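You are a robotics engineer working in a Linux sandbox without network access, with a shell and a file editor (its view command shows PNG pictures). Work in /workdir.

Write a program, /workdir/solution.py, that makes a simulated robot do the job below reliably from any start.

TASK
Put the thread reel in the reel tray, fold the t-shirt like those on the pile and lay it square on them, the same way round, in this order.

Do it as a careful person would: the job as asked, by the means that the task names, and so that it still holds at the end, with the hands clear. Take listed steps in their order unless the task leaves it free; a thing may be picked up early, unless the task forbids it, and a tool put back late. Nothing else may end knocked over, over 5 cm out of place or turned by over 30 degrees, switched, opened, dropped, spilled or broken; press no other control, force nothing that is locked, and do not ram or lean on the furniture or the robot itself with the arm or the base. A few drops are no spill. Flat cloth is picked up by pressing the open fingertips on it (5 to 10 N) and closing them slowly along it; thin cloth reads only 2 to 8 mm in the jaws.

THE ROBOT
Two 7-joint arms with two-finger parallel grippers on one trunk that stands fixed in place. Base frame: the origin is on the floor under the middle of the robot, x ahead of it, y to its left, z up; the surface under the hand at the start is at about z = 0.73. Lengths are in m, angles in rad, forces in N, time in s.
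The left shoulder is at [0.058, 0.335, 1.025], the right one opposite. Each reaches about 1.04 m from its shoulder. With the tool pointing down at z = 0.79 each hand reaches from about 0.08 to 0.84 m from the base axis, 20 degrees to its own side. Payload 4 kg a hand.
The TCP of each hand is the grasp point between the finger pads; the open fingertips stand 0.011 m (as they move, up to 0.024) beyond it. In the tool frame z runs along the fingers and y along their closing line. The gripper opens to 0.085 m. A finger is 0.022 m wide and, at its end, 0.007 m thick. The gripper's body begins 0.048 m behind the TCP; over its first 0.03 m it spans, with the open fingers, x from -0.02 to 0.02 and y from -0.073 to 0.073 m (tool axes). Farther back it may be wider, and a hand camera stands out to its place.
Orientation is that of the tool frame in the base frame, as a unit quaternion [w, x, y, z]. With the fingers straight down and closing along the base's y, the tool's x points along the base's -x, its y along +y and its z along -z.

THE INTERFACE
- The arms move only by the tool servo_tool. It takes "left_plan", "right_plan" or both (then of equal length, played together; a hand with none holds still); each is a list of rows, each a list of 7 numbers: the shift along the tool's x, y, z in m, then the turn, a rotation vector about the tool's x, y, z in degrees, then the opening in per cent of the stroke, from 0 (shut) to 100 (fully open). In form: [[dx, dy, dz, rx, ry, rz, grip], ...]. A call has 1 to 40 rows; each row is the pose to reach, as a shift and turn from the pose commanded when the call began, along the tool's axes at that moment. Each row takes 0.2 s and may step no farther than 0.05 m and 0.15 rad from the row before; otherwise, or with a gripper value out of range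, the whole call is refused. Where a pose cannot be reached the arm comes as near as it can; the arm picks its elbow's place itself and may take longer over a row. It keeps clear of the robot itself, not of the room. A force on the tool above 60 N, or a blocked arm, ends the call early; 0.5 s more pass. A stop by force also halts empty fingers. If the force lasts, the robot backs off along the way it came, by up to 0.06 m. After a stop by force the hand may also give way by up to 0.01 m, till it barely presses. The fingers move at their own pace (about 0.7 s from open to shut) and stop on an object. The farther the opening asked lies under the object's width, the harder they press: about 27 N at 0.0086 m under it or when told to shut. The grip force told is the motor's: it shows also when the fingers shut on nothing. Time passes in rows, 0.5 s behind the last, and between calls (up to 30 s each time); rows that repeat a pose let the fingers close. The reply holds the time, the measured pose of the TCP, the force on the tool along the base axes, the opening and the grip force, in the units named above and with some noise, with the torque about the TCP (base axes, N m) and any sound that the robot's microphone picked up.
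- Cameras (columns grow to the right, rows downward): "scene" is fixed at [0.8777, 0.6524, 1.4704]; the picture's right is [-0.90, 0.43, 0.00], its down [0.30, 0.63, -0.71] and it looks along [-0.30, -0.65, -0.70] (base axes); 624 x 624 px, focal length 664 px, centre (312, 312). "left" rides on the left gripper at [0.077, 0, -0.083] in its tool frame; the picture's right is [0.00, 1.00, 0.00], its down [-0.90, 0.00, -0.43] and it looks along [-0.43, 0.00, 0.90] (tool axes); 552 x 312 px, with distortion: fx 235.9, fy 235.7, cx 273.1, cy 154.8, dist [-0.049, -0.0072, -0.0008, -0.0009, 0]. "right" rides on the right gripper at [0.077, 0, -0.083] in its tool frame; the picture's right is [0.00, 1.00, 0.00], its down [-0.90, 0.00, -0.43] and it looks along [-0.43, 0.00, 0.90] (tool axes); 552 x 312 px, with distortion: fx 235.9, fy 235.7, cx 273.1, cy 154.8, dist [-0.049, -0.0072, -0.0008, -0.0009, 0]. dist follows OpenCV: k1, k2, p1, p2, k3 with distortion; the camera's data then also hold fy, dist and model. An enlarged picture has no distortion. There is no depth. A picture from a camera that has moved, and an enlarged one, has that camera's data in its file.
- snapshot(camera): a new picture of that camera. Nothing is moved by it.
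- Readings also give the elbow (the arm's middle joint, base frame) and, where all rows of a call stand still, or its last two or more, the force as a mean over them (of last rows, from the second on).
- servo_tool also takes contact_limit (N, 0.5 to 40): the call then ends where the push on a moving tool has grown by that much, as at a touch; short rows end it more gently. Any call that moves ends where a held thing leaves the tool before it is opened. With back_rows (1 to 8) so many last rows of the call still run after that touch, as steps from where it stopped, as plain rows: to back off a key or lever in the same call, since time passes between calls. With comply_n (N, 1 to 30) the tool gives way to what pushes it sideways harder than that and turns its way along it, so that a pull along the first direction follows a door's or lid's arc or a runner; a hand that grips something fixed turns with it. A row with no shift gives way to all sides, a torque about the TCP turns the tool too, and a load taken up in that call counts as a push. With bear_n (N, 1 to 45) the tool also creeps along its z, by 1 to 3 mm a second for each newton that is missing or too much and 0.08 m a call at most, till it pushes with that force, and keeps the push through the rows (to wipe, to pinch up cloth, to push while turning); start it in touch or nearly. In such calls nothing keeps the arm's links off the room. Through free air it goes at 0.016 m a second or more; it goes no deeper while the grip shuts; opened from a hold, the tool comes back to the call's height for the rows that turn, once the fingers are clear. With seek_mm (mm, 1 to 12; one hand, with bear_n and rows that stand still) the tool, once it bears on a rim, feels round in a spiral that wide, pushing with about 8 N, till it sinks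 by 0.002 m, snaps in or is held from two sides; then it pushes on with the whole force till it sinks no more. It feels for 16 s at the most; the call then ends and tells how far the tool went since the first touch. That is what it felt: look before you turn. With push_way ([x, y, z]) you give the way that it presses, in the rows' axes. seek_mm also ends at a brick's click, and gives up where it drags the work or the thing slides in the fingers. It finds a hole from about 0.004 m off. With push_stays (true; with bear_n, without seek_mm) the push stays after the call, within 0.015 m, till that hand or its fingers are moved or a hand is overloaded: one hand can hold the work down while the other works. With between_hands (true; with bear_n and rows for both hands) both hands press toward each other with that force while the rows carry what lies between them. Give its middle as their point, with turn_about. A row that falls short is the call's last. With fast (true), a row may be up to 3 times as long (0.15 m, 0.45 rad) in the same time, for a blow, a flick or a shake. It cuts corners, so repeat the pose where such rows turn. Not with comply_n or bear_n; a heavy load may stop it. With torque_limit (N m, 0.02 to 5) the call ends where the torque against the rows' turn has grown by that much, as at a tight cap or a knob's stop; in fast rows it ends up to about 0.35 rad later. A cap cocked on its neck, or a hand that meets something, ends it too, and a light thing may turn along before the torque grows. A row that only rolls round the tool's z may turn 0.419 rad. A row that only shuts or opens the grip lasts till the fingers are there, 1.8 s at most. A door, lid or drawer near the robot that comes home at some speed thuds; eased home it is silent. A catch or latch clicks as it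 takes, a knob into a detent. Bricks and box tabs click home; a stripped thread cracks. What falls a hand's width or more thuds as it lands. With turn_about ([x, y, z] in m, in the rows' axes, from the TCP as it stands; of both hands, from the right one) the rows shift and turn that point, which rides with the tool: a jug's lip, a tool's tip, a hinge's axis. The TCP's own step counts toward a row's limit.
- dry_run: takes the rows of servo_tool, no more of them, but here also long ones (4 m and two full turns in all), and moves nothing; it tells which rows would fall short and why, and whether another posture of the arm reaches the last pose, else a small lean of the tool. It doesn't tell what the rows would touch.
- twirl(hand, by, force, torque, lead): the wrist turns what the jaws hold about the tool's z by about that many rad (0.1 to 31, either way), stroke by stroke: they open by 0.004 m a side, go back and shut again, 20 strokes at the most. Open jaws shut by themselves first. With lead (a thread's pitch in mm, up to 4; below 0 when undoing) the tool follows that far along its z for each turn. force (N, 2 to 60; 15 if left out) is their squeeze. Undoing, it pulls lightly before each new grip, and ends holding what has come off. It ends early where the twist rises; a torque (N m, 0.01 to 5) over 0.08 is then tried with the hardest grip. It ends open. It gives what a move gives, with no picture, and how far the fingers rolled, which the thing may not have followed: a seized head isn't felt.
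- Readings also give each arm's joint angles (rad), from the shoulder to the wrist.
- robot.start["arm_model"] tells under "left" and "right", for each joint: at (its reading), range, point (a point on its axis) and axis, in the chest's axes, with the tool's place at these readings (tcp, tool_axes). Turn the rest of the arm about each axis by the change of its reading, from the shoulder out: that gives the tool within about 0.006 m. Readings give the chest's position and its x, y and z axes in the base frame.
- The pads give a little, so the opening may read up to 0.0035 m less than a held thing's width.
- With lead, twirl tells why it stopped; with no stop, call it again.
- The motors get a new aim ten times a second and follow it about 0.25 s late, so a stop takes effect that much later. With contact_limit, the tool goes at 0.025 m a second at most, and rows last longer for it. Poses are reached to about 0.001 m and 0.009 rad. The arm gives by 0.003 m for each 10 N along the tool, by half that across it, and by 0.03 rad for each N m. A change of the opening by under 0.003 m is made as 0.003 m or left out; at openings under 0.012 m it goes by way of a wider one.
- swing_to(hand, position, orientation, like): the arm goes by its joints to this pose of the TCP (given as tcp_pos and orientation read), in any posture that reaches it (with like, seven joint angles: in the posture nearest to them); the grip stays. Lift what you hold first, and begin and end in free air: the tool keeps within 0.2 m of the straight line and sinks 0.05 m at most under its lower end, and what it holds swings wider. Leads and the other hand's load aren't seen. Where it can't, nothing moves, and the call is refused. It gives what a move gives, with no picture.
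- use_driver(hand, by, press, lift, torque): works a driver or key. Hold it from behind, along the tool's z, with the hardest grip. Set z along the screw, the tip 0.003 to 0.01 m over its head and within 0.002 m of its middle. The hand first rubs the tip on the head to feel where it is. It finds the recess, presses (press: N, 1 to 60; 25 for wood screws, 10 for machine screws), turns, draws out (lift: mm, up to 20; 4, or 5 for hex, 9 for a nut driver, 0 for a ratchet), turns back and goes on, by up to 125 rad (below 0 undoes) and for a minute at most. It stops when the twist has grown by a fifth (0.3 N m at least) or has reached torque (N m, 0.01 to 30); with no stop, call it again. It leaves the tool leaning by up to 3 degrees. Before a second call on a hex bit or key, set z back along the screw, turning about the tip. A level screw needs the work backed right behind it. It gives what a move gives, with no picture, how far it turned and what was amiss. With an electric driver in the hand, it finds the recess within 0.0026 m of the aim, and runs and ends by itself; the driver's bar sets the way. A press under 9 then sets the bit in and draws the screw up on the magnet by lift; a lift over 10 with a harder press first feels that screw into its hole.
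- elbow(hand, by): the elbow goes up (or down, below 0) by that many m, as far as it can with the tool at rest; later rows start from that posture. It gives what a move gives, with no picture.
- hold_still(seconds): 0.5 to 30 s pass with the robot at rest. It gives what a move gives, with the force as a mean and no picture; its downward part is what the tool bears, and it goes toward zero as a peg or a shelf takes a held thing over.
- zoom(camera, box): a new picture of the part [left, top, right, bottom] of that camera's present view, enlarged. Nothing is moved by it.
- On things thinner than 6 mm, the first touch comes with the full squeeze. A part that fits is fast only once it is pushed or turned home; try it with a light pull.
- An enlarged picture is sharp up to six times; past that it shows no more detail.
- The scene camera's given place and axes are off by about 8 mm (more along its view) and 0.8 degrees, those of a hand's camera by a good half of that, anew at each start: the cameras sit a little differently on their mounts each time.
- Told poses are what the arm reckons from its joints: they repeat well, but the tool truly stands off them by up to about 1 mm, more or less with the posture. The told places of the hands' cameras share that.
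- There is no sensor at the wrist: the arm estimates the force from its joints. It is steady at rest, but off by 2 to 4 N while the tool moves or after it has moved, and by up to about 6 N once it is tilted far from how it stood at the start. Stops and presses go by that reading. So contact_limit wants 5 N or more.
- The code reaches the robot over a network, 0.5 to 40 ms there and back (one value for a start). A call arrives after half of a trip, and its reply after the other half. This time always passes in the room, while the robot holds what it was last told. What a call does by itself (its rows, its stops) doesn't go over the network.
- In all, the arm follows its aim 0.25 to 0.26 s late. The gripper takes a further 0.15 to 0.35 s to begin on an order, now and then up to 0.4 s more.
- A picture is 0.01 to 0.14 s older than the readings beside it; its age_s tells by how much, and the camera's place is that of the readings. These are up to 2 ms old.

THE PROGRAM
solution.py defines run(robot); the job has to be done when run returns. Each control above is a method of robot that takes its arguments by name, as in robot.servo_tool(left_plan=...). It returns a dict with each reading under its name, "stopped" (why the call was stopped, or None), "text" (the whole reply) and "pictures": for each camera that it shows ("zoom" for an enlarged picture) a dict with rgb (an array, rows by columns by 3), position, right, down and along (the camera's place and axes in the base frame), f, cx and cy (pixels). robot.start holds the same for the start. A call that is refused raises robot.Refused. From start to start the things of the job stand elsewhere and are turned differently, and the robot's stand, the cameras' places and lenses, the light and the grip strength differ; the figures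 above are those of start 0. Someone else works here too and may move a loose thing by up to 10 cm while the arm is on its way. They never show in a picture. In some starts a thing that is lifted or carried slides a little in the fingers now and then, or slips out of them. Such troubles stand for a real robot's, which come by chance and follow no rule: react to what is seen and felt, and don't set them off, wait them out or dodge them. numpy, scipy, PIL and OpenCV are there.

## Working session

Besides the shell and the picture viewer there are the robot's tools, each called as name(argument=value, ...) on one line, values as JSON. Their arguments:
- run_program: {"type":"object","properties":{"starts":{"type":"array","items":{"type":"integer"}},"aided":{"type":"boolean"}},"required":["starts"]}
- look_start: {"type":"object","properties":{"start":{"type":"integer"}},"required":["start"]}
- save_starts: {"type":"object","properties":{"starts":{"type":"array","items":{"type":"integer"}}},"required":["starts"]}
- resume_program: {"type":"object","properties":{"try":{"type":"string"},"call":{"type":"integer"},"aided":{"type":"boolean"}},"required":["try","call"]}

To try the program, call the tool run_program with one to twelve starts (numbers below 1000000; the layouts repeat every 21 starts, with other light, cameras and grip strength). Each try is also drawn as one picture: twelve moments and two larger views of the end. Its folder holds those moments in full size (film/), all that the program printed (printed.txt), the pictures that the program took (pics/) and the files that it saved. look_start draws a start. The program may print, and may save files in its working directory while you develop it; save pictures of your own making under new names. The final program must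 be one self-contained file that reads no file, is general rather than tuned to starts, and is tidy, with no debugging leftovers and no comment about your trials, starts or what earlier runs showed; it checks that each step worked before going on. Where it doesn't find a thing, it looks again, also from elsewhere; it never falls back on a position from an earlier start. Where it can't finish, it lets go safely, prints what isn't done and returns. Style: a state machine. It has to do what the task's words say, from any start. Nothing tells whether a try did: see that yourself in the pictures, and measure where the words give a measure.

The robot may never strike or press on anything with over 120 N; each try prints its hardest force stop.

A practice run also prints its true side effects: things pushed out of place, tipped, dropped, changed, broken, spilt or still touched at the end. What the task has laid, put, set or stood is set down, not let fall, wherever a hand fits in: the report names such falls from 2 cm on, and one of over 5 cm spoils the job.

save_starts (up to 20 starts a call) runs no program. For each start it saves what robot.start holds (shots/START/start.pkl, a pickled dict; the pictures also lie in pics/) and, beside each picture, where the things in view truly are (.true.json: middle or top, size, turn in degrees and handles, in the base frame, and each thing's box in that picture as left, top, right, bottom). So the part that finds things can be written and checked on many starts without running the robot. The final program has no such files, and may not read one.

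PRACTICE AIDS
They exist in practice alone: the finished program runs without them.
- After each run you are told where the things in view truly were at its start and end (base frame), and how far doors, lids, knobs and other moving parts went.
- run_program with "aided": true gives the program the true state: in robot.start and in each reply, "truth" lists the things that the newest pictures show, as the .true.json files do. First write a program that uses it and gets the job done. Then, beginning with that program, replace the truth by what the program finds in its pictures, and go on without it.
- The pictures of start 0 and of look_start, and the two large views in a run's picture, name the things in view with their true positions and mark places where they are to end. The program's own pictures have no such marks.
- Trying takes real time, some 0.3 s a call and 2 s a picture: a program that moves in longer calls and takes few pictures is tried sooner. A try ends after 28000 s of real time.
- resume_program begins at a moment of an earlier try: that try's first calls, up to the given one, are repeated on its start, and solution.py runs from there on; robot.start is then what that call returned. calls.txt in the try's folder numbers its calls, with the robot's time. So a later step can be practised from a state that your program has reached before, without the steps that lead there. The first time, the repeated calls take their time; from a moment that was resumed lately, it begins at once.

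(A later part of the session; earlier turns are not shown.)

View /workdir/pics/o.jpg

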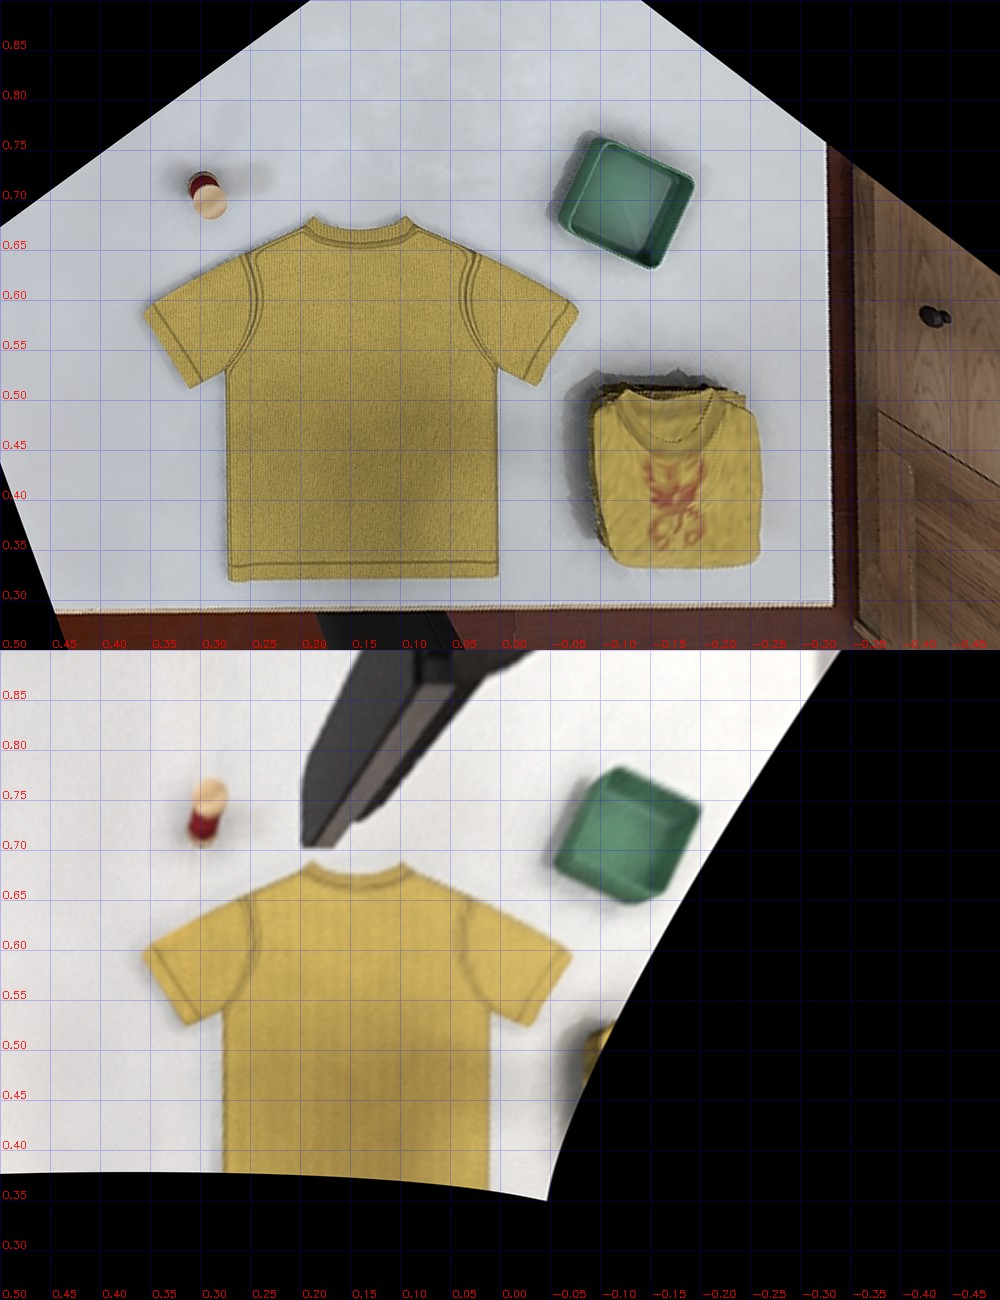

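```bash
cd /workdir/dev && cat > lib.py <<'E'
import time, pickle
import numpy as np, cv2
from scipy.spatial.transform import Rotation as Rot
HANDS=('left','right')
DOWN=np.diag([-1.,1,-1])
Z=np.array([0,0,1.])
def rotz(a): return Rot.from_rotvec([0,0,np.radians(a)]).as_matrix()
def tool(yaw=0,lean=0,toward=0):
    """fingers down, turned by yaw, tips leaning by `lean` degrees toward azimuth `toward`"""
    t=np.radians(toward); ax=np.array([np.sin(t),-np.cos(t),0])
    return Rot.from_rotvec(ax*np.radians(lean)).as_matrix()@rotz(yaw)@DOWN
def tipl(w):
    return np.interp(w,[0,0.02,0.04,0.06,0.085],[0.024,0.0237,0.022,0.0185,0.011])
class Bot:
    def __init__(s,robot):
        s.r=robot; s.last=robot.start; s.cmd={}; s.grip={}; s.t0=time.time(); s.n=0
        for h in HANDS:
            s.sync(h); w=s.last[h+'_opening']; s.grip[h]=0 if s.last[h+'_gripper_force']>10 else min(100,w/0.085*100)
    def pose(s,h):
        q=s.last[h+'_orientation']
        return np.array(s.last[h+'_tcp_pos'],float),Rot.from_quat([q[1],q[2],q[3],q[0]]).as_matrix()
    def sync(s,h): s.cmd[h]=s.pose(h)
    def rows(s,h,track):
        p0,R0=s.cmd[h]
        return [[*map(float,R0.T@(p-p0)),*map(float,np.degrees(Rot.from_matrix(R0.T@R).as_rotvec())),float(g)] for p,R,g in track]
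    def play(s,tracks,tag='',**kw):
        n=max(len(t) for t in tracks.values())
        tracks={h:t+[t[-1]]*(n-len(t)) for h,t in tracks.items()}
        for i in range(0,n,40):
            part={h:t[i:i+40] for h,t in tracks.items()}
            s.last=s.r.servo_tool(**{h+'_plan':s.rows(h,t) for h,t in part.items()},**kw); s.n+=1
            for h,t in part.items():
                s.cmd[h]=t[-1][:2]; s.grip[h]=t[-1][2]
            L=s.last
            print(f"[{s.n}] {tag} t={L['clock']} stop={L['stopped']} pics={list(L['pictures'])}")
            for h in part:
                print(f"     {h} pos {L[h+'_tcp_pos']} err {np.round((s.pose(h)[0]-s.cmd[h][0])*1000,1)} ang {np.degrees(Rot.from_matrix(s.pose(h)[1].T@s.cmd[h][1]).magnitude()):.1f} F {L[h+'_contact_force']} open {L[h+'_opening']} gf {L[h+'_gripper_force']} q {L[h+'_joint angles']}")
            if L['stopped'] or 'bear_n' in kw:
                for h in part: s.sync(h)
            if L['stopped']: break
        return s.last
    def path(s,ways,step=0.04,turn=0.13,tag='',rest=0,**kw):
        """ways: hand -> list of (p,R,grip) with None for 'as before'; equal lengths"""
        cur={h:(*s.cmd[h],s.grip[h]) for h in ways}; tr={h:[] for h in ways}
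        for k in range(max(len(w) for w in ways.values())):
            nxt={}
            for h,w in ways.items():
                e=w[min(k,len(w)-1)]
                nxt[h]=tuple(c if v is None else v for c,v in zip(cur[h],e))
            rv={h:Rot.from_matrix(nxt[h][1]@cur[h][1].T).as_rotvec() for h in ways}
            n=max(1,max(int(np.ceil(max(np.linalg.norm(nxt[h][0]-cur[h][0])/step,np.linalg.norm(rv[h])/turn))) for h in ways))
            for h in ways:
                for j in range(1,n+1):
                    u=j/n
                    tr[h].append((cur[h][0]+(nxt[h][0]-cur[h][0])*u,Rot.from_rotvec(rv[h]*u).as_matrix()@cur[h][1],cur[h][2]+(nxt[h][2]-cur[h][2])*u))
            cur=nxt
        for h in tr: tr[h]+= [tr[h][-1]]*rest
        return s.play(tr,tag,**kw)
    def go(s,step=0.04,turn=0.13,tag='',rest=0,opts={},**goals):
        return s.path({h:[g] for h,g in goals.items()},step,turn,tag,rest,**opts)
    def zoom(s,c,half=0.25,cam='scene'):
        pic=s.scene
        d=np.array(c)-pic['position']; z=d@pic['along']
        u=pic['cx']+pic['f']*(d@pic['right'])/z; v=pic['cy']+pic['f']*(d@pic['down'])/z; r=min(311,half*pic['f']/z)
        u=np.clip(u,r,624-r); v=np.clip(v,r,624-r)
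        s.n+=1
        return s.r.zoom(camera=cam,box=[int(u-r),int(v-r),int(u+r),int(v+r)])
def shirt_truth(L):
    for t in L.get('truth',[]):
        if t['name']=='yellow t-shirt': return t
E
cat > e1.py <<'E'
def run(robot):
    b=Bot(robot); b.scene=robot.start['pictures']['scene']
    print(robot.start['truth'])
    t=shirt_truth(robot.start); o=np.array(t['own_corners'])
    O=(o[0]+o[1])/2; O[2]=0.73; V=o[1]-o[0]; V[2]=0; V/=np.linalg.norm(V); U=np.cross(V,Z)
    P=lambda u,v,z=0: O+U*u+V*v+Z*z
    w=0.04; g=w/0.085*100
    Rl=tool(0); Rr=tool(0)
    a=P(0.015,-0.125); c=P(0.255,-0.195)
    b.go(left=(a+Z*0.10,Rl,g),right=(c+Z*0.10,Rr,g),tag='over')
    print(b.last['text'])
    b.go(left=(a+Z*0.032,Rl,g),right=(c+Z*0.032,Rr,g),tag='near')
    b.zoom(P(0.15,-0.1),0.2)
    b.play({h:[(*b.cmd[h],g)]*5 for h in HANDS},'bear',bear_n=7)
    print(b.last['text'])
    b.play({h:[(*b.cmd[h],x) for x in list(np.linspace(g,0,11)[1:])+[0,0]] for h in HANDS},'close',bear_n=7)
    print(b.last['text'])
    b.zoom(P(0.15,-0.1),0.2)
    b.go(**{h:(b.cmd[h][0]+Z*0.02,None,0) for h in HANDS},step=0.01,tag='lift')
    b.zoom(P(0.15,-0.1),0.2)
    f=0.083
    def arc(u,v,ths):
        r=abs(v)-f
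        return [(P(u,-(f+r*np.cos(th)),0.024+0.004+max(r*np.sin(th)*0.85,0.012)),None,0) for th in np.radians(ths)]
    b.path({'left':arc(0.015,-0.125,[45,70,90]),'right':arc(0.255,-0.195,[45,70,90])},step=0.015,tag='up')
    b.zoom(P(0.15,-0.1),0.2)
    b.path({'left':arc(0.015,-0.125,[110,135,160,180]),'right':arc(0.255,-0.195,[110,135,160,180])},step=0.015,tag='over')
    b.zoom(P(0.15,-0.1),0.2)
    b.go(**{h:(None,None,40) for h in HANDS},tag='open',rest=2)
    b.go(**{h:(b.cmd[h][0]+Z*0.2,None,40) for h in HANDS},tag='away')
    r=b.zoom(P(0.15,-0.0),0.25)
    print(r['text']); print(r.get('truth'))
    robot.snapshot(camera='left')
E
cat > /workdir/dev/mk.sh <<'E'
#!/bin/bash
cd /workdir/dev; cat "$@" > /workdir/solution.py; python3 -m py_compile /workdir/solution.py; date
E
chmod +x mk.sh; ./mk.sh lib.py e1.py
```

```text
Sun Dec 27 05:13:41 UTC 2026
```

run_program(starts=[13], aided=true)

```text
start 13: the program ran to its end; ended at 25 s after 16 calls; force stops 0; side effects: none; picture: runs/002_start13/film.png
truly, at the start (base frame, m): thread reel middle [0.72, 0.295, 0.751], turned -6.0 degrees; reel tray top [0.706, -0.118, 0.734], turned -115.0 degrees; yellow t-shirt middle [0.516, 0.14, 0.732], its own corners (two of the hem, then the upper outer ends) [[0.333, 0.005, 0.732], [0.334, 0.274, 0.735], [0.604, 0.349, 0.733], [0.603, -0.069, 0.733]], the middle of its top edge [0.676, 0.14, 0.732], 100% lying open; folded yellow t-shirt middle [0.448, -0.153, 0.76], turned -90.0 degrees; folded yellow t-shirt middle [0.445, -0.163, 0.74], turned -93.0 degrees; reel tray middle [0.706, -0.118, 0.741], turned -115.0 degrees
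truly, at the end (base frame, m): thread reel middle [0.72, 0.295, 0.751], turned -6.0 degrees; reel tray top [0.706, -0.118, 0.734], turned -115.0 degrees; yellow t-shirt middle [0.512, 0.153, 0.735], its own corners (two of the hem, then the upper outer ends) [[0.334, 0.119, 0.746], [0.331, 0.254, 0.734], [0.601, 0.33, 0.733], [0.586, 0.168, 0.756]], the middle of its top edge [0.673, 0.12, 0.732], 75% lying open; folded yellow t-shirt middle [0.448, -0.153, 0.76], turned -90.0 degrees; folded yellow t-shirt middle [0.445, -0.163, 0.74], turned -93.0 degrees; reel tray middle [0.706, -0.118, 0.741], turned -115.0 degrees
 0.986, 2.368]
[9] up t=18.5 stop=None pics=[]
     left pos [0.3478, 0.0567, 0.7912] err [-0.4  0.3 -2.5] ang 0.1 F [1.2, -1.3, 0.7] open 0.0041 gf 12.2 q [0.176, 0.817, -0.89, 1.991, 0.92, 0.799, 1.527]
     right pos [0.5874, 0.0544, 0.848] err [-0.8 -1.2 -5.2] ang 0.6 F [-1.5, -2.7, 0.3] open 0.0032 gf 39.4 q [0.468, 1.044, -0.457, 0.869, 0.41, 1.302, 2.313]
[11] over t=21.4 stop=None pics=[]
     left pos [0.3477, 0.0985, 0.7676] err [-0.6  0.1 -2.4] ang 0.1 F [1.1, -1.7, 1.0] open 0.0041 gf 11.8 q [0.113, 0.82, -0.831, 2.096, 1.011, 0.695, 1.503]
     right pos [0.5875, 0.1664, 0.7648] err [-1.1 -1.2 -5.2] ang 0.4 F [-1.5, -2.0, 0.2] open 0.0032 gf 39.8 q [0.703, 1.389, -0.417, 0.307, 0.414, 1.471, 2.313]
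[13] open t=23.1 stop=None pics=[]
     left pos [0.3476, 0.0985, 0.7676] err [-0.7  0.1 -2.4] ang 0.1 F [0.9, -1.2, 0.9] open 0.0339 gf 0.2 q [0.113, 0.82, -0.831, 2.096, 1.011, 0.695, 1.503]
     right pos [0.5873, 0.1664, 0.7645] err [-1.3 -1.2 -5.5] ang 0.4 F [-1.2, -1.9, -0.1] open 0.0339 gf 0.1 q [0.703, 1.389, -0.417, 0.305, 0.414, 1.471, 2.313]
[14] away t=24.5 stop=None pics=[]
     left pos [0.3485, 0.0987, 0.8885] err [  0.2   0.3 -81.5] ang 0.1 F [2.2, -1.5, 0.1] open 0.0339 gf 0.1 q [-0.077, 0.623, -1.11, 1.974, 0.688, 0.977, 1.77]
     right pos [0.5875, 0.1651, 0.8551] err [  -1.1   -2.5 -114.9] ang 0.0 F [-2.2, -1.7, 0.5] open 0.0345 gf 0.0 q [0.747, 1.37, -0.407, 0.044, 0.403, 1.726, 2.375]
1.78 times; it has an f, cx and cy of its own
[{'name': 'thread reel', 'centre': [0.72, 0.295, 0.751], 'size': [0.032, 0.032, 0.042], 'yaw': -6.0, 'tilt': 0, 'foot_top_z': [0.73, 0.772]}, {'name': 'reel tray', 'top': [0.706, -0.118, 0.734], 'size': [0.094, 0.094], 'yaw': -115.0}, {'name': 'yellow t-shirt', 'centre': [0.512, 0.153, 0.735], 'corners': [[0.686, 0.074, 0.732], [0.601, 0.33, 0.733], [0.331, 0.254, 0.734], [0.332, 0.059, 0.736]], 'top_z': 0.756, 'own_corners': [[0.334, 0.119, 0.746], [0.331, 0.254, 0.734], [0.601, 0.33, 0.733], [0.586, 0.168, 0.756]], 'lies_open': 0.75, 'neck': [0.673, 0.12, 0.732]}, {'name': 'folded yellow t-shirt', 'centre': [0.448, -0.153, 0.76], 'size': [0.163, 0.178, 0.02], 'yaw': -90.0, 'tilt': 0, 'foot_top_z': [0.75, 0.77]}, {'name': 'folded yellow t-shirt', 'centre': [0.445, -0.163, 0.74], 'size': [0.163, 0.178, 0.02], 'yaw': -93.0, 'tilt': 0, 'foot_top_z': [0.728, 0.752]}, {'name': 'reel tray', 'centre': [0.706, -0.118, 0.741], 'size': [0.1, 0.1, 0.022], 'yaw': -115.0, 'tilt': 0, 'foot_top_z': [0.73, 0.752]}]
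```

```bash
cd /workdir/runs/002_start13; ls . pics film; cat calls.txt; cat printed.txt | cut -c1-400 | head -120
```

```text
.:
calls.txt
film
film.png
pics
printed.txt
solution.py

film:
00_0s.png
01_0s.png
02_5s.png
03_5s.png
04_5s.png
05_15s.png
06_15s.png
07_21s.png
08_21s.png
09_21s.png
10_25s.png
11_25s.png

pics:
000_left.json
000_left.png
000_right.json
000_right.png
000_scene.json
000_scene.png
003_zoom.json
003_zoom.png
008_zoom.json
008_zoom.png
010_zoom.json
010_zoom.png
012_zoom.json
012_zoom.png
015_zoom.json
015_zoom.png
018_zoom.json
018_zoom.png
019_left.json
019_left.png
1 2.7 s servo_tool
2 3.6 s servo_tool
3 3.6 s zoom
4 5.2 s servo_tool
5 14.7 s servo_tool
6 14.7 s zoom
7 15.8 s servo_tool
8 15.8 s zoom
9 18.5 s servo_tool
10 18.5 s zoom
11 21.4 s servo_tool
12 21.4 s zoom
13 23.1 s servo_tool
14 24.5 s servo_tool
15 24.5 s zoom
16 24.5 s snapshot
[{'name': 'thread reel', 'centre': [0.72, 0.295, 0.751], 'size': [0.032, 0.032, 0.042], 'yaw': -6.0, 'tilt': 0, 'foot_top_z': [0.73, 0.772]}, {'name': 'reel tray', 'top': [0.706, -0.118, 0.734], 'size': [0.094, 0.094], 'yaw': -115.0}, {'name': 'yellow t-shirt', 'centre': [0.516, 0.14, 0.732], 'corners': [[0.603, -0.069, 0.733], [0.604, 0.349, 0.733], [0.334, 0.274, 0.735], [0.333, 0.005, 0.732]], 
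[1] over t=2.7 stop=None pics=[]
     left pos [0.3478, 0.0138, 0.8295] err [-0.2 -0.6 -0.5] ang 0.4 F [1.5, -0.5, 0.3] open 0.0403 gf 0.0 q [0.229, 0.805, -0.965, 1.857, 0.829, 0.944, 1.553]
     right pos [0.5877, -0.0554, 0.8306] err [-0.1  1.   0.6] ang 0.3 F [-1.6, -1.1, 1.1] open 0.0403 gf 0.1 q [0.255, 0.923, -0.463, 1.21, 0.408, 1.096, 2.398]
clock: 2.7
left_tcp_pos: [0.3478, 0.0138, 0.8295]
left_orientation: [0.003, -0.002, 1.0, 0.001]
left_contact_force: [1.5, -0.5, 0.3]
left_moment: [0.07, 0.25, 0.08]
left_opening: 0.0403
left_gripper_force: 0.0
left_joint angles: [0.229, 0.805, -0.965, 1.857, 0.829, 0.944, 1.553]
left_elbow: [0.3539, 0.2701, 1.3201]
right_tcp_pos: [0.5877, -0.0554, 0.8306]
right_orientation: [0.0, 0.001, 1.0, 0.002]
right_contact_force: [-1.6, -1.1, 1.1]
right_moment: [0.39, -0.33, -0.07]
right_opening: 0.0403
right_gripper_force: 0.1
right_joint angles: [0.255, 0.923, -0.463, 1.21, 0.408, 1.096, 2.398]
right_elbow: [0.3851, -0.251, 1.2811]
left joints allow a turn about the tool's z of: [1.745, -6.283]
right joints allow a turn about the tool's z of: [5.585, -0.873]
chest position: [-0.0, -0.0002, 1.025]
chest axes: [[1.0, 0.0, 0.0], [0.0, 1.0, 0.0], [0.0, 0.0, 1.0]]
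[2] near t=3.6 stop=None pics=[]
     left pos [0.3475, 0.0145, 0.7617] err [-0.5  0.1 -0.3] ang 0.3 F [1.1, -1.1, 1.2] open 0.0403 gf 0.1 q [0.298, 0.909, -0.838, 1.902, 0.963, 0.799, 1.459]
     right pos [0.5889, -0.0561, 0.7621] err [1.1 0.3 0.1] ang 0.3 F [1.3, -1.2, -0.2] open 0.0403 gf 0.0 q [0.264, 1.018, -0.435, 1.251, 0.449, 0.963, 2.37]
[4] bear t=5.2 stop=None pics=[]
     left pos [0.3475, 0.0149, 0.7544] err [-0.5  0.5 -7.6] ang 0.3 F [0.6, -0.7, 5.4] open 0.0409 gf 1.3 q [0.309, 0.92, -0.82, 1.906, 0.979, 0.784, 1.445]
     right pos [0.5887, -0.0564, 0.7544] err [ 0.9  0.  -7.6] ang 0.4 F [0.0, -1.6, 5.7] open 0.0409 gf 0.2 q [0.264, 1.028, -0.431, 1.258, 0.454, 0.944, 2.367]
clock: 5.2
left_tcp_pos: [0.3475, 0.0149, 0.7544]
left_orientation: [0.002, 0.001, 1.0, 0.002]
left_contact_force: [0.6, -0.7, 5.4]
left_mean force: [0.97, -1.12, 2.49]
left_moment: [0.3, 0.19, 0.12]
left_opening: 0.0409
left_gripper_force: 1.3
left_joint angles: [0.309, 0.92, -0.82, 1.906, 0.979, 0.784, 1.445]
left_elbow: [0.3779, 0.236, 1.2841]
right_tcp_pos: [0.5887, -0.0564, 0.7544]
right_orientation: [0.002, 0.001, 1.0, 0.003]
right_contact_force: [0.0, -1.6, 5.7]
right_mean force: [0.73, -1.03, 3.24]
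right_moment: [0.27, 0.14, -0.01]
right_opening: 0.0409
right_gripper_force: 0.2
right_joint angles: [0.264, 1.028, -0.431, 1.258, 0.454, 0.944, 2.367]
right_elbow: [0.4079, -0.242, 1.2441]
left joints allow a turn about the tool's z of: [1.745, -6.283]
right joints allow a turn about the tool's z of: [5.934, -1.047]
chest position: [-0.0001, -0.0002, 1.025]
chest axes: [[1.0, 0.0, 0.0001], [0.0, 1.0, 0.0], [-0.0001, 0.0, 1.0]]
[5] close t=14.7 stop=None pics=[]
     left pos [0.3478, 0.0151, 0.7562] err [0.3 0.2 1.8] ang 0.1 F [1.3, -0.3, 5.5] open 0.0041 gf 12.2 q [0.305, 0.915, -0.822, 1.908, 0.977, 0.782, 1.447]
     right pos [0.5886, -0.0549, 0.7562] err [-0.1  1.5  1.8] ang 0.2 F [1.0, -0.4, 6.9] open 0.0032 gf 39.9 q [0.267, 1.026, -0.431, 1.255, 0.456, 0.949, 2.361]
clock: 14.7
left_tcp_pos: [0.3478, 0.0151, 0.7562]
left_orientation: [0.002, 0.001, 1.0, 0.001]
left_contact_force: [1.3, -0.3, 5.5]
left_mean force: [0.92, 0.87, 7.13]
left_moment: [-0.08, 0.15, 0.18]
left_opening: 0.0041
left_gripper_force: 12.2
left_joint angles: [0.305, 0.915, -0.822, 1.908, 0.977, 0.782, 1.447]
left_elbow: [0.3769, 0.237, 1.2849]
right_tcp_pos: [0.5886, -0.0549, 0.7562]
right_orientation: [0.003, 0.001, 1.0, 0.002]
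right_contact_force: [1.0, -0.4, 6.9]
right_mean force: [0.81, -0.44, 7.03]
right_moment: [0.45, 0.16, -0.08]
right_opening: 0.0032
right_gripper_force: 39.9
right_joint angles: [0.267, 1.026, -0.431, 1.255, 0.456, 0.949, 2.361]
right_elbow: [0.407, -0.2409, 1.245]
left joints allow a turn about the tool's z of: [1.745, -6.283]
right joints allow a turn about the tool's z of: [5.934, -1.047]
chest position: [-0.0001, -0.0002, 1.025]
chest axes: [[1.0, 0.0, 0.0002], [0.0, 1.0, 0.0], [-0.0002, 0.0, 1.0]]
[7] lift t=15.8 stop=None pics=[]
     left pos [0.3477, 0.0153, 0.774] err [-0.1  0.2 -2.2] ang 0.1 F [1.7, -1.4, -0.1] open 0.0041 gf 12.2 q [0.286, 0.885, -0.855, 1.902, 0.937, 0.817, 1.477]
     right pos [0.5878, -0.0565, 0.7714] err [-0.8 -1.6 -4.8] ang 0.5 F [-0.9, -1.6, -0.2] open 0.0032 gf 39.4 q [0.265, 1.005, -0.438, 1.246, 0.447, 0.986, 2.368]
[9] up t=18.5 stop=None pics=[]
     left pos [0.3478, 0.0567, 0.7912] err [-0.4  0.3 -2.5] ang 0.1 F [1.2, -1.3, 0.7] open 0.0041 gf 12.2 q [0.176, 0.817, -0.89, 1.991, 0.92, 0.799, 1.527]
     right pos [0.5874, 0.0544, 0.848] err [-0.8 -1.2 -5.2] ang 0.6 F [-1.5, -2.7, 0.3] open 0.0032 gf 39.4 q [0.468, 1.044, -0.457, 0.869, 0.41, 1.302, 2.313]
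[11] over t=21.4 stop=None pics=[]
     left pos [0.3477, 0.0985, 0.7676] err [-0.6  0.1 -2.4] ang 0.1 F [1.1, -1.7, 1.0] open 0.0041 gf 11.8 q [0.113, 0.82, -0.831, 2.096, 1.011, 0.695, 1.503]
     right pos [0.5875, 0.1664, 0.7648] err [-1.1 -1.2 -5.2] ang 0.4 F [-1.5, -2.0, 0.2] open 0.0032 gf 39.8 q [0.703, 1.389, -0.417, 0.307, 0.414, 1.471, 2.313]
[13] open t=23.1 stop=None pics=[]
     left pos [0.3476, 0.0985, 0.7676] err [-0.7  0.1 -2.4] ang 0.1 F [0.9, -1.2, 0.9] open 0.0339 gf 0.2 q [0.113, 0.82, -0.831, 2.096, 1.011, 0.695, 1.503]
     right pos [0.5873, 0.1664, 0.7645] err [-1.3 -1.2 -5.5] ang 0.4 F [-1.2, -1.9, -0.1] open 0.0339 gf 0.1 q [0.703, 1.389, -0.417, 0.305, 0.414, 1.471, 2.313]
[14] away t=24.5 stop=None pics=[]
     left pos [0.3485, 0.0987, 0.8885] err [  0.2   0.3 -81.5] ang 0.1 F [2.2, -1.5, 0.1] open 0.0339 gf 0.1 q [-0.077, 0.623, -1.11, 1.974, 0.688, 0.977, 1.77]
     right pos [0.5875, 0.1651, 0.8551] err [  -1.1   -2.5 -114.9] ang 0.0 F [-2.2, -1.7, 0.5] open 0.0345 gf 0.0 q [0.747, 1.37, -0.407, 0.044, 0.403, 1.726, 2.375]
1.78 times; it has an f, cx and cy of its own
[{'name': 'thread reel', 'centre': [0.72, 0.295, 0.751], 'size': [0.032, 0.032, 0.042], 'yaw': -6.0, 'tilt': 0, 'foot_top_z': [0.73, 0.772]}, {'name': 'reel tray', 'top': [0.706, -0.118, 0.734], 'size': [0.094, 0.094], 'yaw': -115.0}, {'name': 'yellow t-shirt', 'centre': [0.512, 0.153, 0.735], 'corners': [[0.686, 0.074, 0.732], [0.601, 0.33, 0.733], [0.331, 0.254, 0.734], [0.332, 0.059, 0.736]], '
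```

View /workdir/runs/002_start13/film.png

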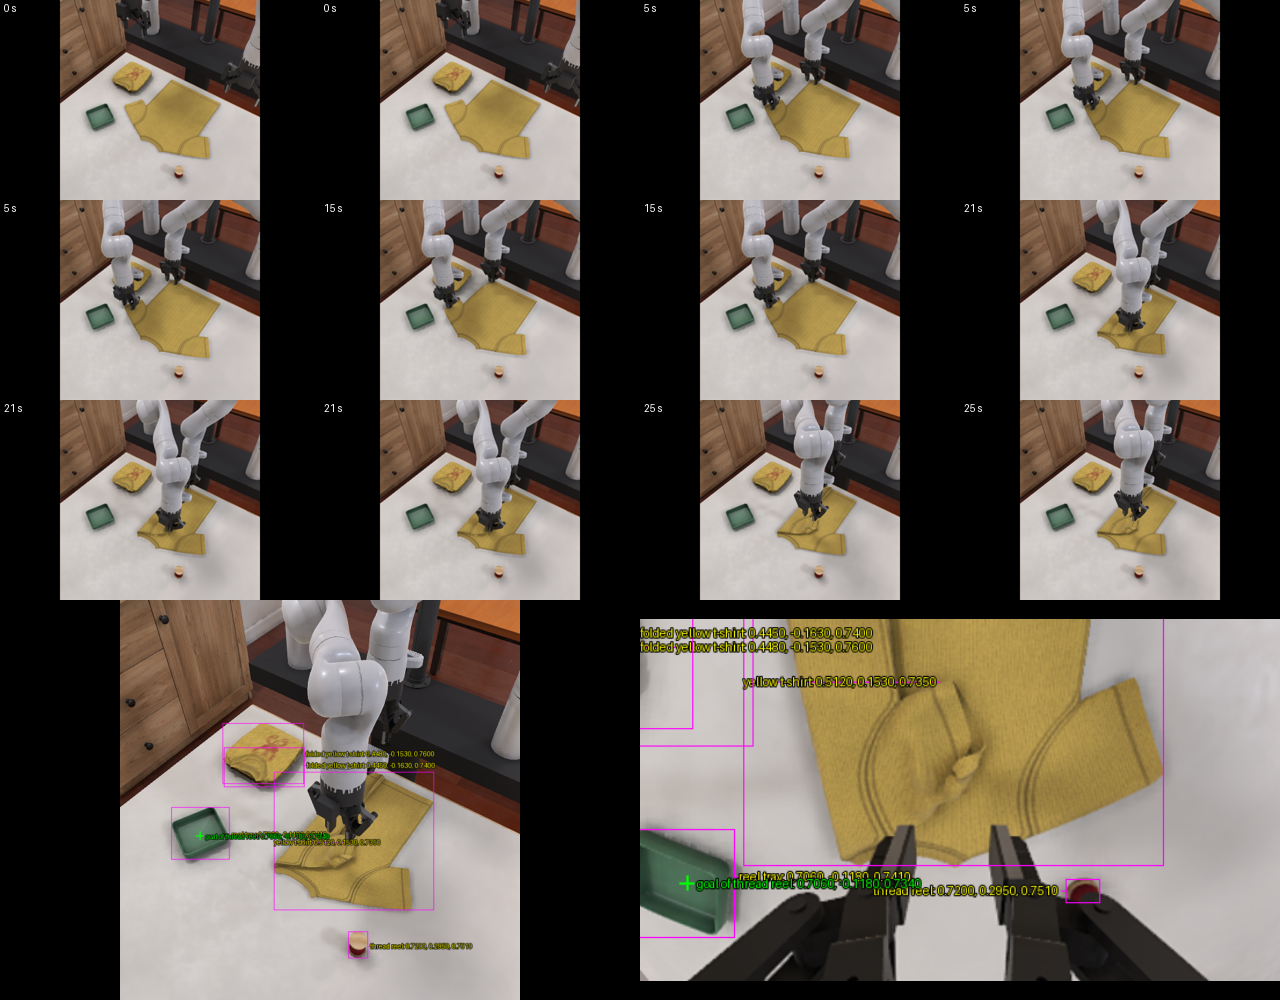

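```bash
cd /workdir/dev; cat > sheet.py <<'E'
import sys,glob,os
from PIL import Image, ImageDraw
run=sys.argv[1]; pat=sys.argv[2] if len(sys.argv)>2 else 'zoom'; size=int(sys.argv[3]) if len(sys.argv)>3 else 480; cols=int(sys.argv[4]) if len(sys.argv)>4 else 3
d=glob.glob(f'/workdir/runs/{run}*')[0]
fs=sorted(f for p in pat.split(',') for f in glob.glob(f'{d}/pics/*{p}*.png')+glob.glob(f'{d}/*{p}*.png')+glob.glob(f'{d}/*{p}*.jpg') if not os.path.basename(f).startswith('000'))
if len(sys.argv)>5: fs=eval('fs['+sys.argv[5]+']')
ims=[Image.open(f).convert('RGB') for f in fs]
ims=[im.resize((size,int(size*im.height/im.width)),Image.LANCZOS) for im in ims]
H=max(im.height for im in ims)
W=Image.new('RGB',(size*cols,H*((len(ims)+cols-1)//cols)))
for j,(f,im) in enumerate(zip(fs,ims)):
    ImageDraw.Draw(im).text((3,3),os.path.basename(f),fill=(255,0,255))
    W.paste(im,((j%cols)*size,(j//cols)*H))
W.save('/workdir/pics/s.jpg',quality=88); print(W.size,len(fs))
E
python3 sheet.py 002 zoom 480 3; cat /workdir/runs/002*/pics/003_zoom.json
```

```text
(1440, 960) 6
{"position": [0.9996, 0.4229, 1.5238], "right": [-0.5909, 0.8068, 0.0], "down": [0.6197, 0.4539, -0.6402], "along": [-0.5165, -0.3783, -0.7682], "f": 1593.4, "cx": 320.1, "cy": 292.3, "age_s": 0.051}
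```

View /workdir/pics/s.jpg

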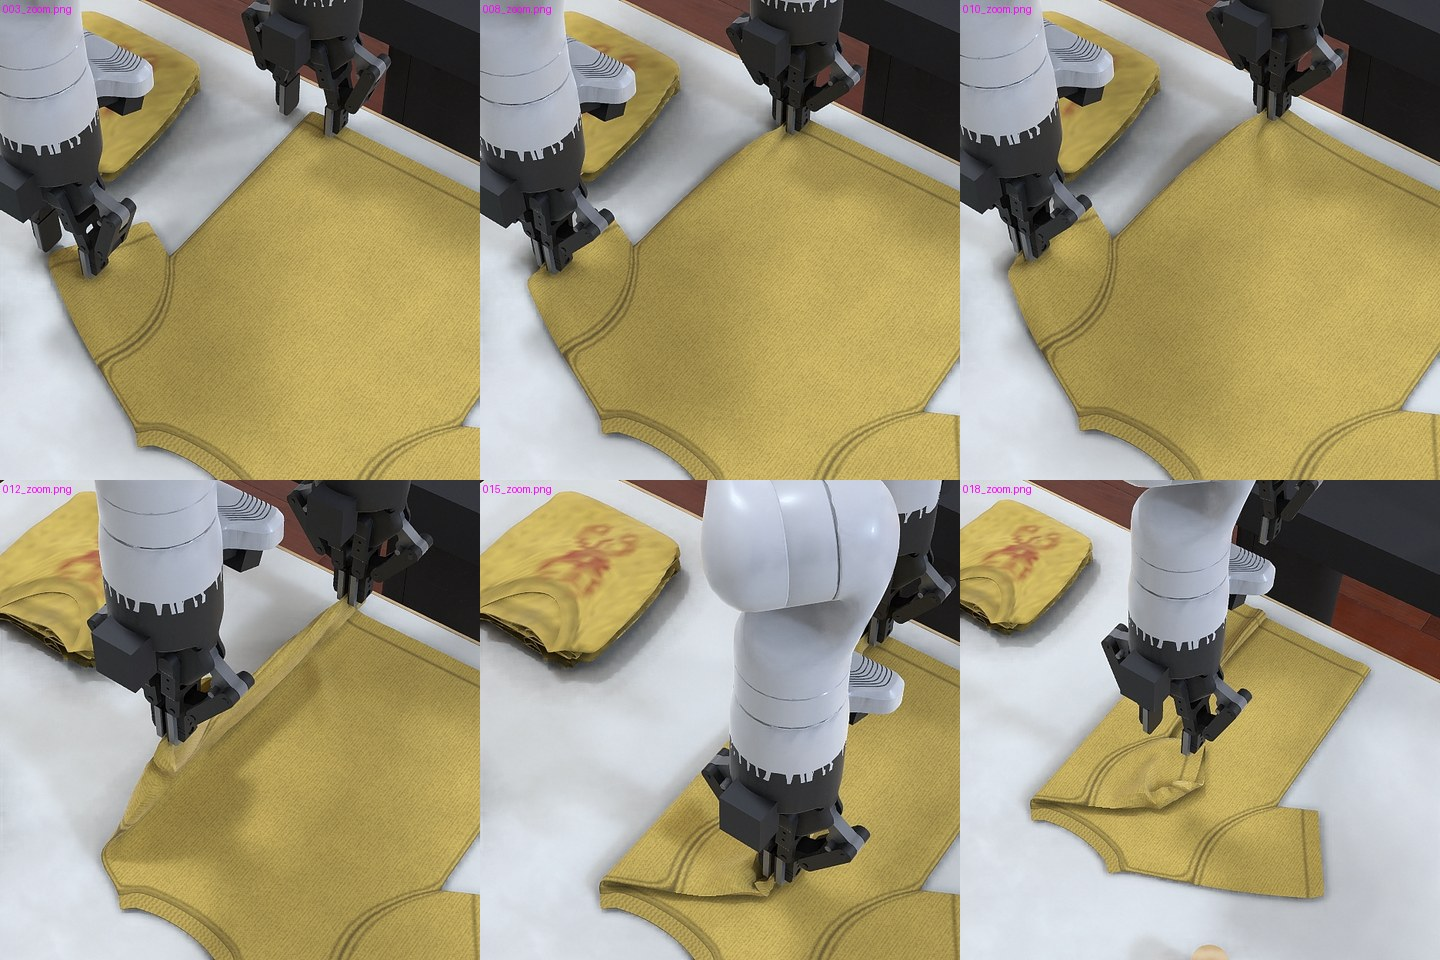

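```bash
cd /workdir/dev && python3 - <<'E'
s=open('lib.py').read()
s=s.replace("""            if L['stopped'] or 'bear_n' in kw:
                for h in part: s.sync(h)
""","""            for h in part:
                if L['stopped'] or 'bear_n' in kw: s.sync(h); s.dirty[h]=True
                elif (s.dirty[h] or np.linalg.norm(s.pose(h)[0]-s.cmd[h][0])>0.004) and L[h+'_contact_force'][2]<3: s.sync(h); s.dirty[h]=False
""").replace("s.n=0\n","s.n=0; s.dirty={h:False for h in HANDS}; s.verbose=True\n")
s=s.replace("""print(f"[{s.n}] {tag} t={L['clock']} stop={L['stopped']} pics={list(L['pictures'])}")""","""print(f"[{s.n}] {tag} t={L['clock']} stop={L['stopped']}", [l for l in L['text'].split('\\n') if not l.startswith(('left_','right_','clock','chest','left joints','right joints'))])""")
s=s.replace(""" q {L[h+'_joint angles']}")""",""" q7 {L[h+'_joint angles'][6]}")""")
s+='''
SH={'left':np.array([0.058,0.335,1.025]),'right':np.array([0.058,-0.335,1.025])}
def pct(w): return float(np.clip(w/0.085*100,0,100))
def az(v): return np.degrees(np.arctan2(v[1],v[0]))
def unit(v): return v/np.linalg.norm(v)
def reachable(h,tip,R,lim=0.705):
    a=az(tip-SH[h])
    for l in np.arange(0,70,0.5):
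        R2=tool(0,l,a)@DOWN.T@R
        if np.linalg.norm(tip-R2[:,2]*0.3335-SH[h])<=lim: break
    return R2
def at(h,tip,R,w=0.0,reach=True):
    if reach: R=reachable(h,tip,R)
    return (tip-R[:,2]*tipl(w),R,pct(w))
def pinch(b,specs,force=6,tag='pinch',ztop=0.73,zoomfn=None):
    """specs: hand -> dict(pin=inner fingertip's place, n=inward direction, w=opening, R=orientation)"""
    def pose(h,w,z):
        s=specs[h]; R=s['R']; y=R[:,1]*np.sign(R[:,1]@s['n'])
        tip=s['pin']-y*w/2; tip=tip+Z*(z-tip[2]+abs(y[2])*(w/2+0.007)+abs(R[2,0])*0.011)
        return (tip-R[:,2]*tipl(w),R,pct(w))
    b.path({h:[pose(h,specs[h]['w'],ztop+0.04),pose(h,specs[h]['w'],ztop+0.008)] for h in specs},tag=tag+' near',step=0.03)
    b.play({h:[(*b.cmd[h],b.grip[h])]*5 for h in specs},tag+' bear',bear_n=force,**({'push_way':list(map(float,specs[list(specs)[0]]['R'].T@-Z))} if len(specs)==1 else {}))
    if zoomfn: zoomfn()
    tr={}
    for h,s in specs.items():
        p0,R=b.cmd[h]; q0=pose(h,s['w'],ztop)[0]
        ws=list(np.linspace(s['w'],0,9)[1:])
        tr[h]=[(p0+pose(h,max(w,s.get('t',0.004)),ztop)[0]-q0,R,pct(w)) for w in ws]
        tr[h]+=[tr[h][-1]]*2
    b.play(tr,tag+' close',bear_n=force,**({'push_way':list(map(float,specs[list(specs)[0]]['R'].T@-Z))} if len(specs)==1 else {}))
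def tipof(b,h):
    p,R=b.pose(h); return p+R[:,2]*0.024
def unwind(b,h,yaw):
    pass
def report(L):
    t=shirt_truth(L)
    if t: print('   TRUTH own',t['own_corners'],'neck',t['neck'],'corners',t['corners'],'top',t['top_z'],{k:v for k,v in t.items() if k not in('own_corners','neck','corners','top_z','name','centre')})
'''
open('lib.py','w').write(s)
E
cat > e2.py <<'E'
def frame(L):
    t=shirt_truth(L); o=np.array(t['own_corners'])
    O=(o[0]+o[1])/2; O[2]=0.73; V=o[1]-o[0]; V[2]=0; V/=np.linalg.norm(V); U=np.cross(V,Z)
    return O,U,V
def side(b,O,U,V,sg,brush,endlean):
    P=lambda u,v,z=0: O+U*u+V*v*sg+Z*z
    far,near=('left','right') if sg>0 else ('right','left')
    yaw=az(U); n=-V*sg; w=0.032
    pts={near:(0.016,0.1345-0.017),far:(0.257,0.215-0.022)}
    R0=tool(yaw,3,az(n))
    b.go(**{h:at(h,P(*pts[h],0.08),R0,w) for h in pts},tag='over')
    pinch(b,{h:dict(pin=P(*pts[h]),n=n,w=w,R=R0) for h in pts})
    report(b.zoom(P(0.15,0.1),0.2))
    f=0.080
    def arc(h,ths):
        u,m=pts[h]; r=m-f-0.002
        out=[]
        for th in ths:
            lean=endlean*np.clip((th-60)/120,0,1); t=np.radians(th)
            out.append(at(h,P(u,f+0.002+r*np.cos(t),max(0.004+r*np.sin(t)*0.85,0.014)),tool(yaw,lean if h==near else lean*0.5,az(-n))))
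        return out
    b.path({h:arc(h,[15,45,70,90,110,135,160,180]) for h in pts},step=0.02,tag='fold')
    report(b.zoom(P(0.15,0.05),0.2))
    b.go(**{h:(None,None,pct(0.016)) for h in pts},tag='open')
    b.path({h:[(b.cmd[h][0]+n*brush,None,None),(b.cmd[h][0]+n*brush+Z*0.05,None,None)] for h in pts},tag='brush',step=0.012)
def look(b,c):
    b.go(left=at('left',np.array([c[0]-0.02,c[1]+0.0,0.97]),tool(0,20,180),0.085),right=at('right',np.array([0.4,-0.3,0.95]),tool(0),0.04),tag='look')
    b.n+=1; b.r.snapshot(camera='left')
    r=b.zoom(c,0.22); report(r); return r
def run(robot):
    b=Bot(robot); b.scene=robot.start['pictures']['scene']
    O,U,V=frame(robot.start); report(robot.start)
    A=O[1]>0.13
    side(b,O,U,V,-1,0.03 if A else 0.0,30 if A else 0)
    r=look(b,O+U*0.17)
    t=shirt_truth(r); O=O+V*((np.array(t['neck'])-O)@V)
    side(b,O,U,V,1,0.03,50 if A else 0)
    r=look(b,O+U*0.17)
E
./mk.sh lib.py e2.py
```

```text
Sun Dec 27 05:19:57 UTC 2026
```

run_program(starts=[13,6], aided=true)

```text
start 13: the program ran to its end; ended at 52 s after 24 calls; force stops 0; side effects: none; picture: runs/003_start13/film.png
truly, at the start (base frame, m): thread reel middle [0.72, 0.295, 0.751], turned -6.0 degrees; reel tray top [0.706, -0.118, 0.734], turned -115.0 degrees; yellow t-shirt middle [0.516, 0.14, 0.732], its own corners (two of the hem, then the upper outer ends) [[0.333, 0.005, 0.732], [0.334, 0.274, 0.735], [0.604, 0.349, 0.733], [0.603, -0.069, 0.733]], the middle of its top edge [0.676, 0.14, 0.732], 100% lying open; folded yellow t-shirt middle [0.448, -0.153, 0.76], turned -90.0 degrees; folded yellow t-shirt middle [0.445, -0.163, 0.74], turned -93.0 degrees; reel tray middle [0.706, -0.118, 0.741], turned -115.0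 degrees
truly, at the end (base frame, m): thread reel middle [0.72, 0.295, 0.751], turned -6.0 degrees; reel tray top [0.706, -0.118, 0.734], turned -115.0 degrees; yellow t-shirt middle [0.513, 0.114, 0.737], its own corners (two of the hem, then the upper outer ends) [[0.339, 0.067, 0.748], [0.333, 0.156, 0.741], [0.596, 0.076, 0.744], [0.596, 0.151, 0.741]], the middle of its top edge [0.672, 0.115, 0.732], 57% lying open; folded yellow t-shirt middle [0.448, -0.153, 0.76], turned -90.0 degrees; folded yellow t-shirt middle [0.445, -0.163, 0.74], turned -93.0 degrees; reel tray middle [0.706, -0.118, 0.741], turned -115.0 degrees
0.4] open 0.0325 gf 0.2 q7 1.833
     left pos [0.5917, 0.3451, 0.7614] err [ 0.4 -0.4 -0.5] ang 0.3 F [1.3, -0.8, -0.5] open 0.0325 gf 0.1 q7 0.417
[15] pinch bear t=32.4 stop=None []
     right pos [0.3503, 0.2714, 0.7545] err [ 0.3  0.5 -7.4] ang 0.2 F [-1.0, -1.4, 6.0] open 0.0325 gf 0.3 q7 1.831
     left pos [0.5925, 0.345, 0.7545] err [ 1.2 -0.5 -7.4] ang 0.4 F [0.8, -0.6, 6.0] open 0.0325 gf 0.5 q7 0.422
[16] pinch close t=39.7 stop=None []
     right pos [0.3503, 0.2583, 0.756] err [0.1 0.8 1. ] ang 0.2 F [0.3, -0.1, 6.0] open 0.002 gf 5.4 q7 1.82
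     left pos [0.5933, 0.3315, 0.756] err [0.9 0.4 1. ] ang 0.2 F [0.4, 0.8, 6.7] open 0.002 gf 39.6 q7 0.4
   TRUTH own [[0.339, 0.099, 0.75], [0.334, 0.257, 0.731], [0.605, 0.33, 0.731], [0.598, 0.179, 0.742]] neck [0.674, 0.141, 0.732] corners [[0.665, 0.064, 0.739], [0.613, 0.332, 0.731], [0.334, 0.257, 0.731], [0.334, 0.068, 0.742]] top 0.75 {'lies_open': 0.79}
[18] fold t=44.8 stop=None []
     right pos [0.3487, 0.1631, 0.7555] err [-0.9 -1.2 -3.9] ang 0.3 F [0.3, -1.6, 1.9] open 0.002 gf 4.7 q7 1.95
     left pos [0.5885, 0.0954, 0.7626] err [-1.8 -0.8 -3.2] ang 0.1 F [1.1, -1.1, 2.1] open 0.002 gf 39.4 q7 -0.293
   TRUTH own [[0.338, 0.095, 0.746], [0.332, 0.182, 0.739], [0.6, 0.105, 0.74], [0.596, 0.177, 0.742]] neck [0.673, 0.142, 0.732] corners [[0.666, 0.065, 0.738], [0.669, 0.212, 0.737], [0.331, 0.219, 0.735], [0.334, 0.066, 0.742]] top 0.753 {'lies_open': 0.55}
[20] open t=46.1 stop=None []
     right pos [0.3492, 0.1636, 0.7566] err [0.5 0.5 1.1] ang 0.2 F [-1.3, -1.0, 4.3] open 0.0159 gf 0.0 q7 1.948
     left pos [0.5884, 0.0953, 0.763] err [-0.1 -0.1  0.4] ang 0.0 F [1.1, -1.1, 2.2] open 0.0159 gf 0.0 q7 -0.293
[21] brush t=48.2 stop=None []
     right pos [0.3491, 0.133, 0.8042] err [ 0.5 -0.1 -1.3] ang 0.1 F [0.4, -1.5, -2.3] open 0.0159 gf 0.1 q7 1.902
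     left pos [0.5882, 0.0658, 0.8135] err [-0.2  0.4  0.9] ang 0.0 F [1.4, -1.8, 1.2] open 0.0159 gf 0.0 q7 -0.328
[22] look t=51.9 stop=None []
     left pos [0.4869, 0.1359, 0.9804] err [-0.3  0.3  0.1] ang 0.2 F [0.0, -0.5, 2.0] open 0.0853 gf 0.0 q7 0.0
     right pos [0.4011, -0.2999, 0.9717] err [ 1.1  0.1 -0.3] ang 0.3 F [-0.6, -0.6, 1.0] open 0.0409 gf 0.1 q7 2.349
   TRUTH own [[0.339, 0.067, 0.748], [0.333, 0.156, 0.741], [0.596, 0.076, 0.744], [0.596, 0.151, 0.741]] neck [0.672, 0.115, 0.732] corners [[0.665, 0.038, 0.738], [0.669, 0.186, 0.735], [0.332, 0.191, 0.742], [0.336, 0.038, 0.742]] top 0.753 {'lies_open': 0.57}

start 6: the program ran to its end; ended at 51 s after 24 calls; force stops 0; side effects: none; picture: runs/003_start6/film.png
truly, at the start (base frame, m): thread reel middle [0.659, 0.362, 0.751], turned 4.0 degrees; reel tray top [0.745, -0.174, 0.734], turned -66.0 degrees; yellow t-shirt middle [0.513, 0.117, 0.732], its own corners (two of the hem, then the upper outer ends) [[0.331, -0.019, 0.732], [0.33, 0.25, 0.735], [0.599, 0.326, 0.733], [0.601, -0.092, 0.733]], the middle of its top edge [0.673, 0.118, 0.732], 100% lying open; folded yellow t-shirt middle [0.489, -0.228, 0.76], turned -77.0 degrees; folded yellow t-shirt middle [0.489, -0.231, 0.74], turned -80.0 degrees; reel tray middle [0.745, -0.174, 0.741], turned -66.0 degrees
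truly, at the end (base frame, m): thread reel middle [0.659, 0.362, 0.751], turned 4.0 degrees; reel tray top [0.745, -0.174, 0.734], turned -66.0 degrees; yellow t-shirt middle [0.508, 0.115, 0.737], its own corners (two of the hem, then the upper outer ends) [[0.339, 0.081, 0.752], [0.331, 0.149, 0.742], [0.596, 0.07, 0.744], [0.584, 0.147, 0.745]], the middle of its top edge [0.669, 0.119, 0.732], 55% lying open; folded yellow t-shirt middle [0.489, -0.228, 0.76], turned -77.0 degrees; folded yellow t-shirt middle [0.489, -0.231, 0.74], turned -80.0 degrees; reel tray middle [0.745, -0.174, 0.741], turned -66.0 degrees
pen 0.0318 gf 0.0 q7 1.744
     left pos [0.5857, 0.3253, 0.7611] err [-1.   0.5 -0.8] ang 0.3 F [-0.9, 0.4, -0.6] open 0.0314 gf 0.1 q7 2.384
[15] pinch bear t=31.8 stop=None []
     right pos [0.3471, 0.2476, 0.7531] err [ 1.1 -0.9 -8.8] ang 0.0 F [-1.4, -0.2, 6.5] open 0.0326 gf 0.5 q7 1.74
     left pos [0.5861, 0.3247, 0.754] err [-0.6 -0.1 -7.9] ang 0.2 F [-1.8, -0.4, 5.9] open 0.0314 gf 0.6 q7 2.381
[16] pinch close t=39.1 stop=None []
     right pos [0.3473, 0.2349, 0.7549] err [0.1 1.2 1.3] ang 0.3 F [-1.1, 2.3, 5.2] open 0.0015 gf 16.9 q7 1.728
     left pos [0.5868, 0.3115, 0.7556] err [0.6 0.7 1.1] ang 0.3 F [-1.7, 0.6, 6.1] open 0.0019 gf 37.5 q7 2.36
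   TRUTH own [[0.34, 0.084, 0.752], [0.33, 0.234, 0.732], [0.599, 0.312, 0.731], [0.585, 0.162, 0.746]] neck [0.671, 0.118, 0.732] corners [[0.667, 0.048, 0.734], [0.607, 0.307, 0.731], [0.33, 0.234, 0.732], [0.329, 0.046, 0.733]] top 0.752 {'lies_open': 0.79}
[18] fold t=44.5 stop=None []
     right pos [0.3458, 0.1585, 0.7641] err [-0.5 -1.8 -3.9] ang 0.4 F [-0.6, -0.3, -0.2] open 0.0015 gf 16.5 q7 1.679
     left pos [0.5872, 0.0855, 0.7658] err [-0.4 -0.2 -2.2] ang 0.1 F [-0.5, 0.2, 0.6] open 0.0019 gf 36.8 q7 2.068
   TRUTH own [[0.339, 0.082, 0.752], [0.328, 0.159, 0.741], [0.599, 0.086, 0.739], [0.582, 0.15, 0.745]] neck [0.669, 0.12, 0.732] corners [[0.667, 0.05, 0.735], [0.669, 0.182, 0.736], [0.327, 0.197, 0.732], [0.33, 0.043, 0.732]] top 0.758 {'lies_open': 0.54}
[20] open t=46.0 stop=None []
     right pos [0.3458, 0.1584, 0.7641] err [ 0.  -0.1  0. ] ang 0.0 F [-0.7, -0.4, -0.3] open 0.0155 gf 0.1 q7 1.679
     left pos [0.5873, 0.0855, 0.7659] err [0.1 0.  0.1] ang 0.0 F [-0.3, 0.2, 0.0] open 0.0159 gf 0.1 q7 2.068
[21] brush t=48.2 stop=None []
     right pos [0.3459, 0.1285, 0.8139] err [-0.  -0.  -0.2] ang 0.2 F [0.3, 1.6, -0.8] open 0.0155 gf 0.1 q7 1.705
     left pos [0.5875, 0.056, 0.8159] err [0.2 0.5 0.1] ang 0.1 F [-0.2, 0.3, -0.1] open 0.0159 gf 0.1 q7 2.082
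[22] look t=51.3 stop=None []
     left pos [0.484, 0.1144, 0.9798] err [-0.3  0.  -0.5] ang 0.5 F [-0.9, 1.1, 1.5] open 0.0851 gf 0.0 q7 2.185
     right pos [0.3993, -0.2998, 0.9719] err [-0.7  0.2 -0.1] ang 0.4 F [-0.8, 2.4, -0.9] open 0.0407 gf 0.1 q7 2.765
   TRUTH own [[0.339, 0.081, 0.752], [0.331, 0.149, 0.742], [0.596, 0.07, 0.744], [0.584, 0.147, 0.745]] neck [0.669, 0.119, 0.732] corners [[0.661, 0.043, 0.739], [0.665, 0.187, 0.74], [0.328, 0.194, 0.74], [0.33, 0.043, 0.732]] top 0.753 {'lies_open': 0.55}
```

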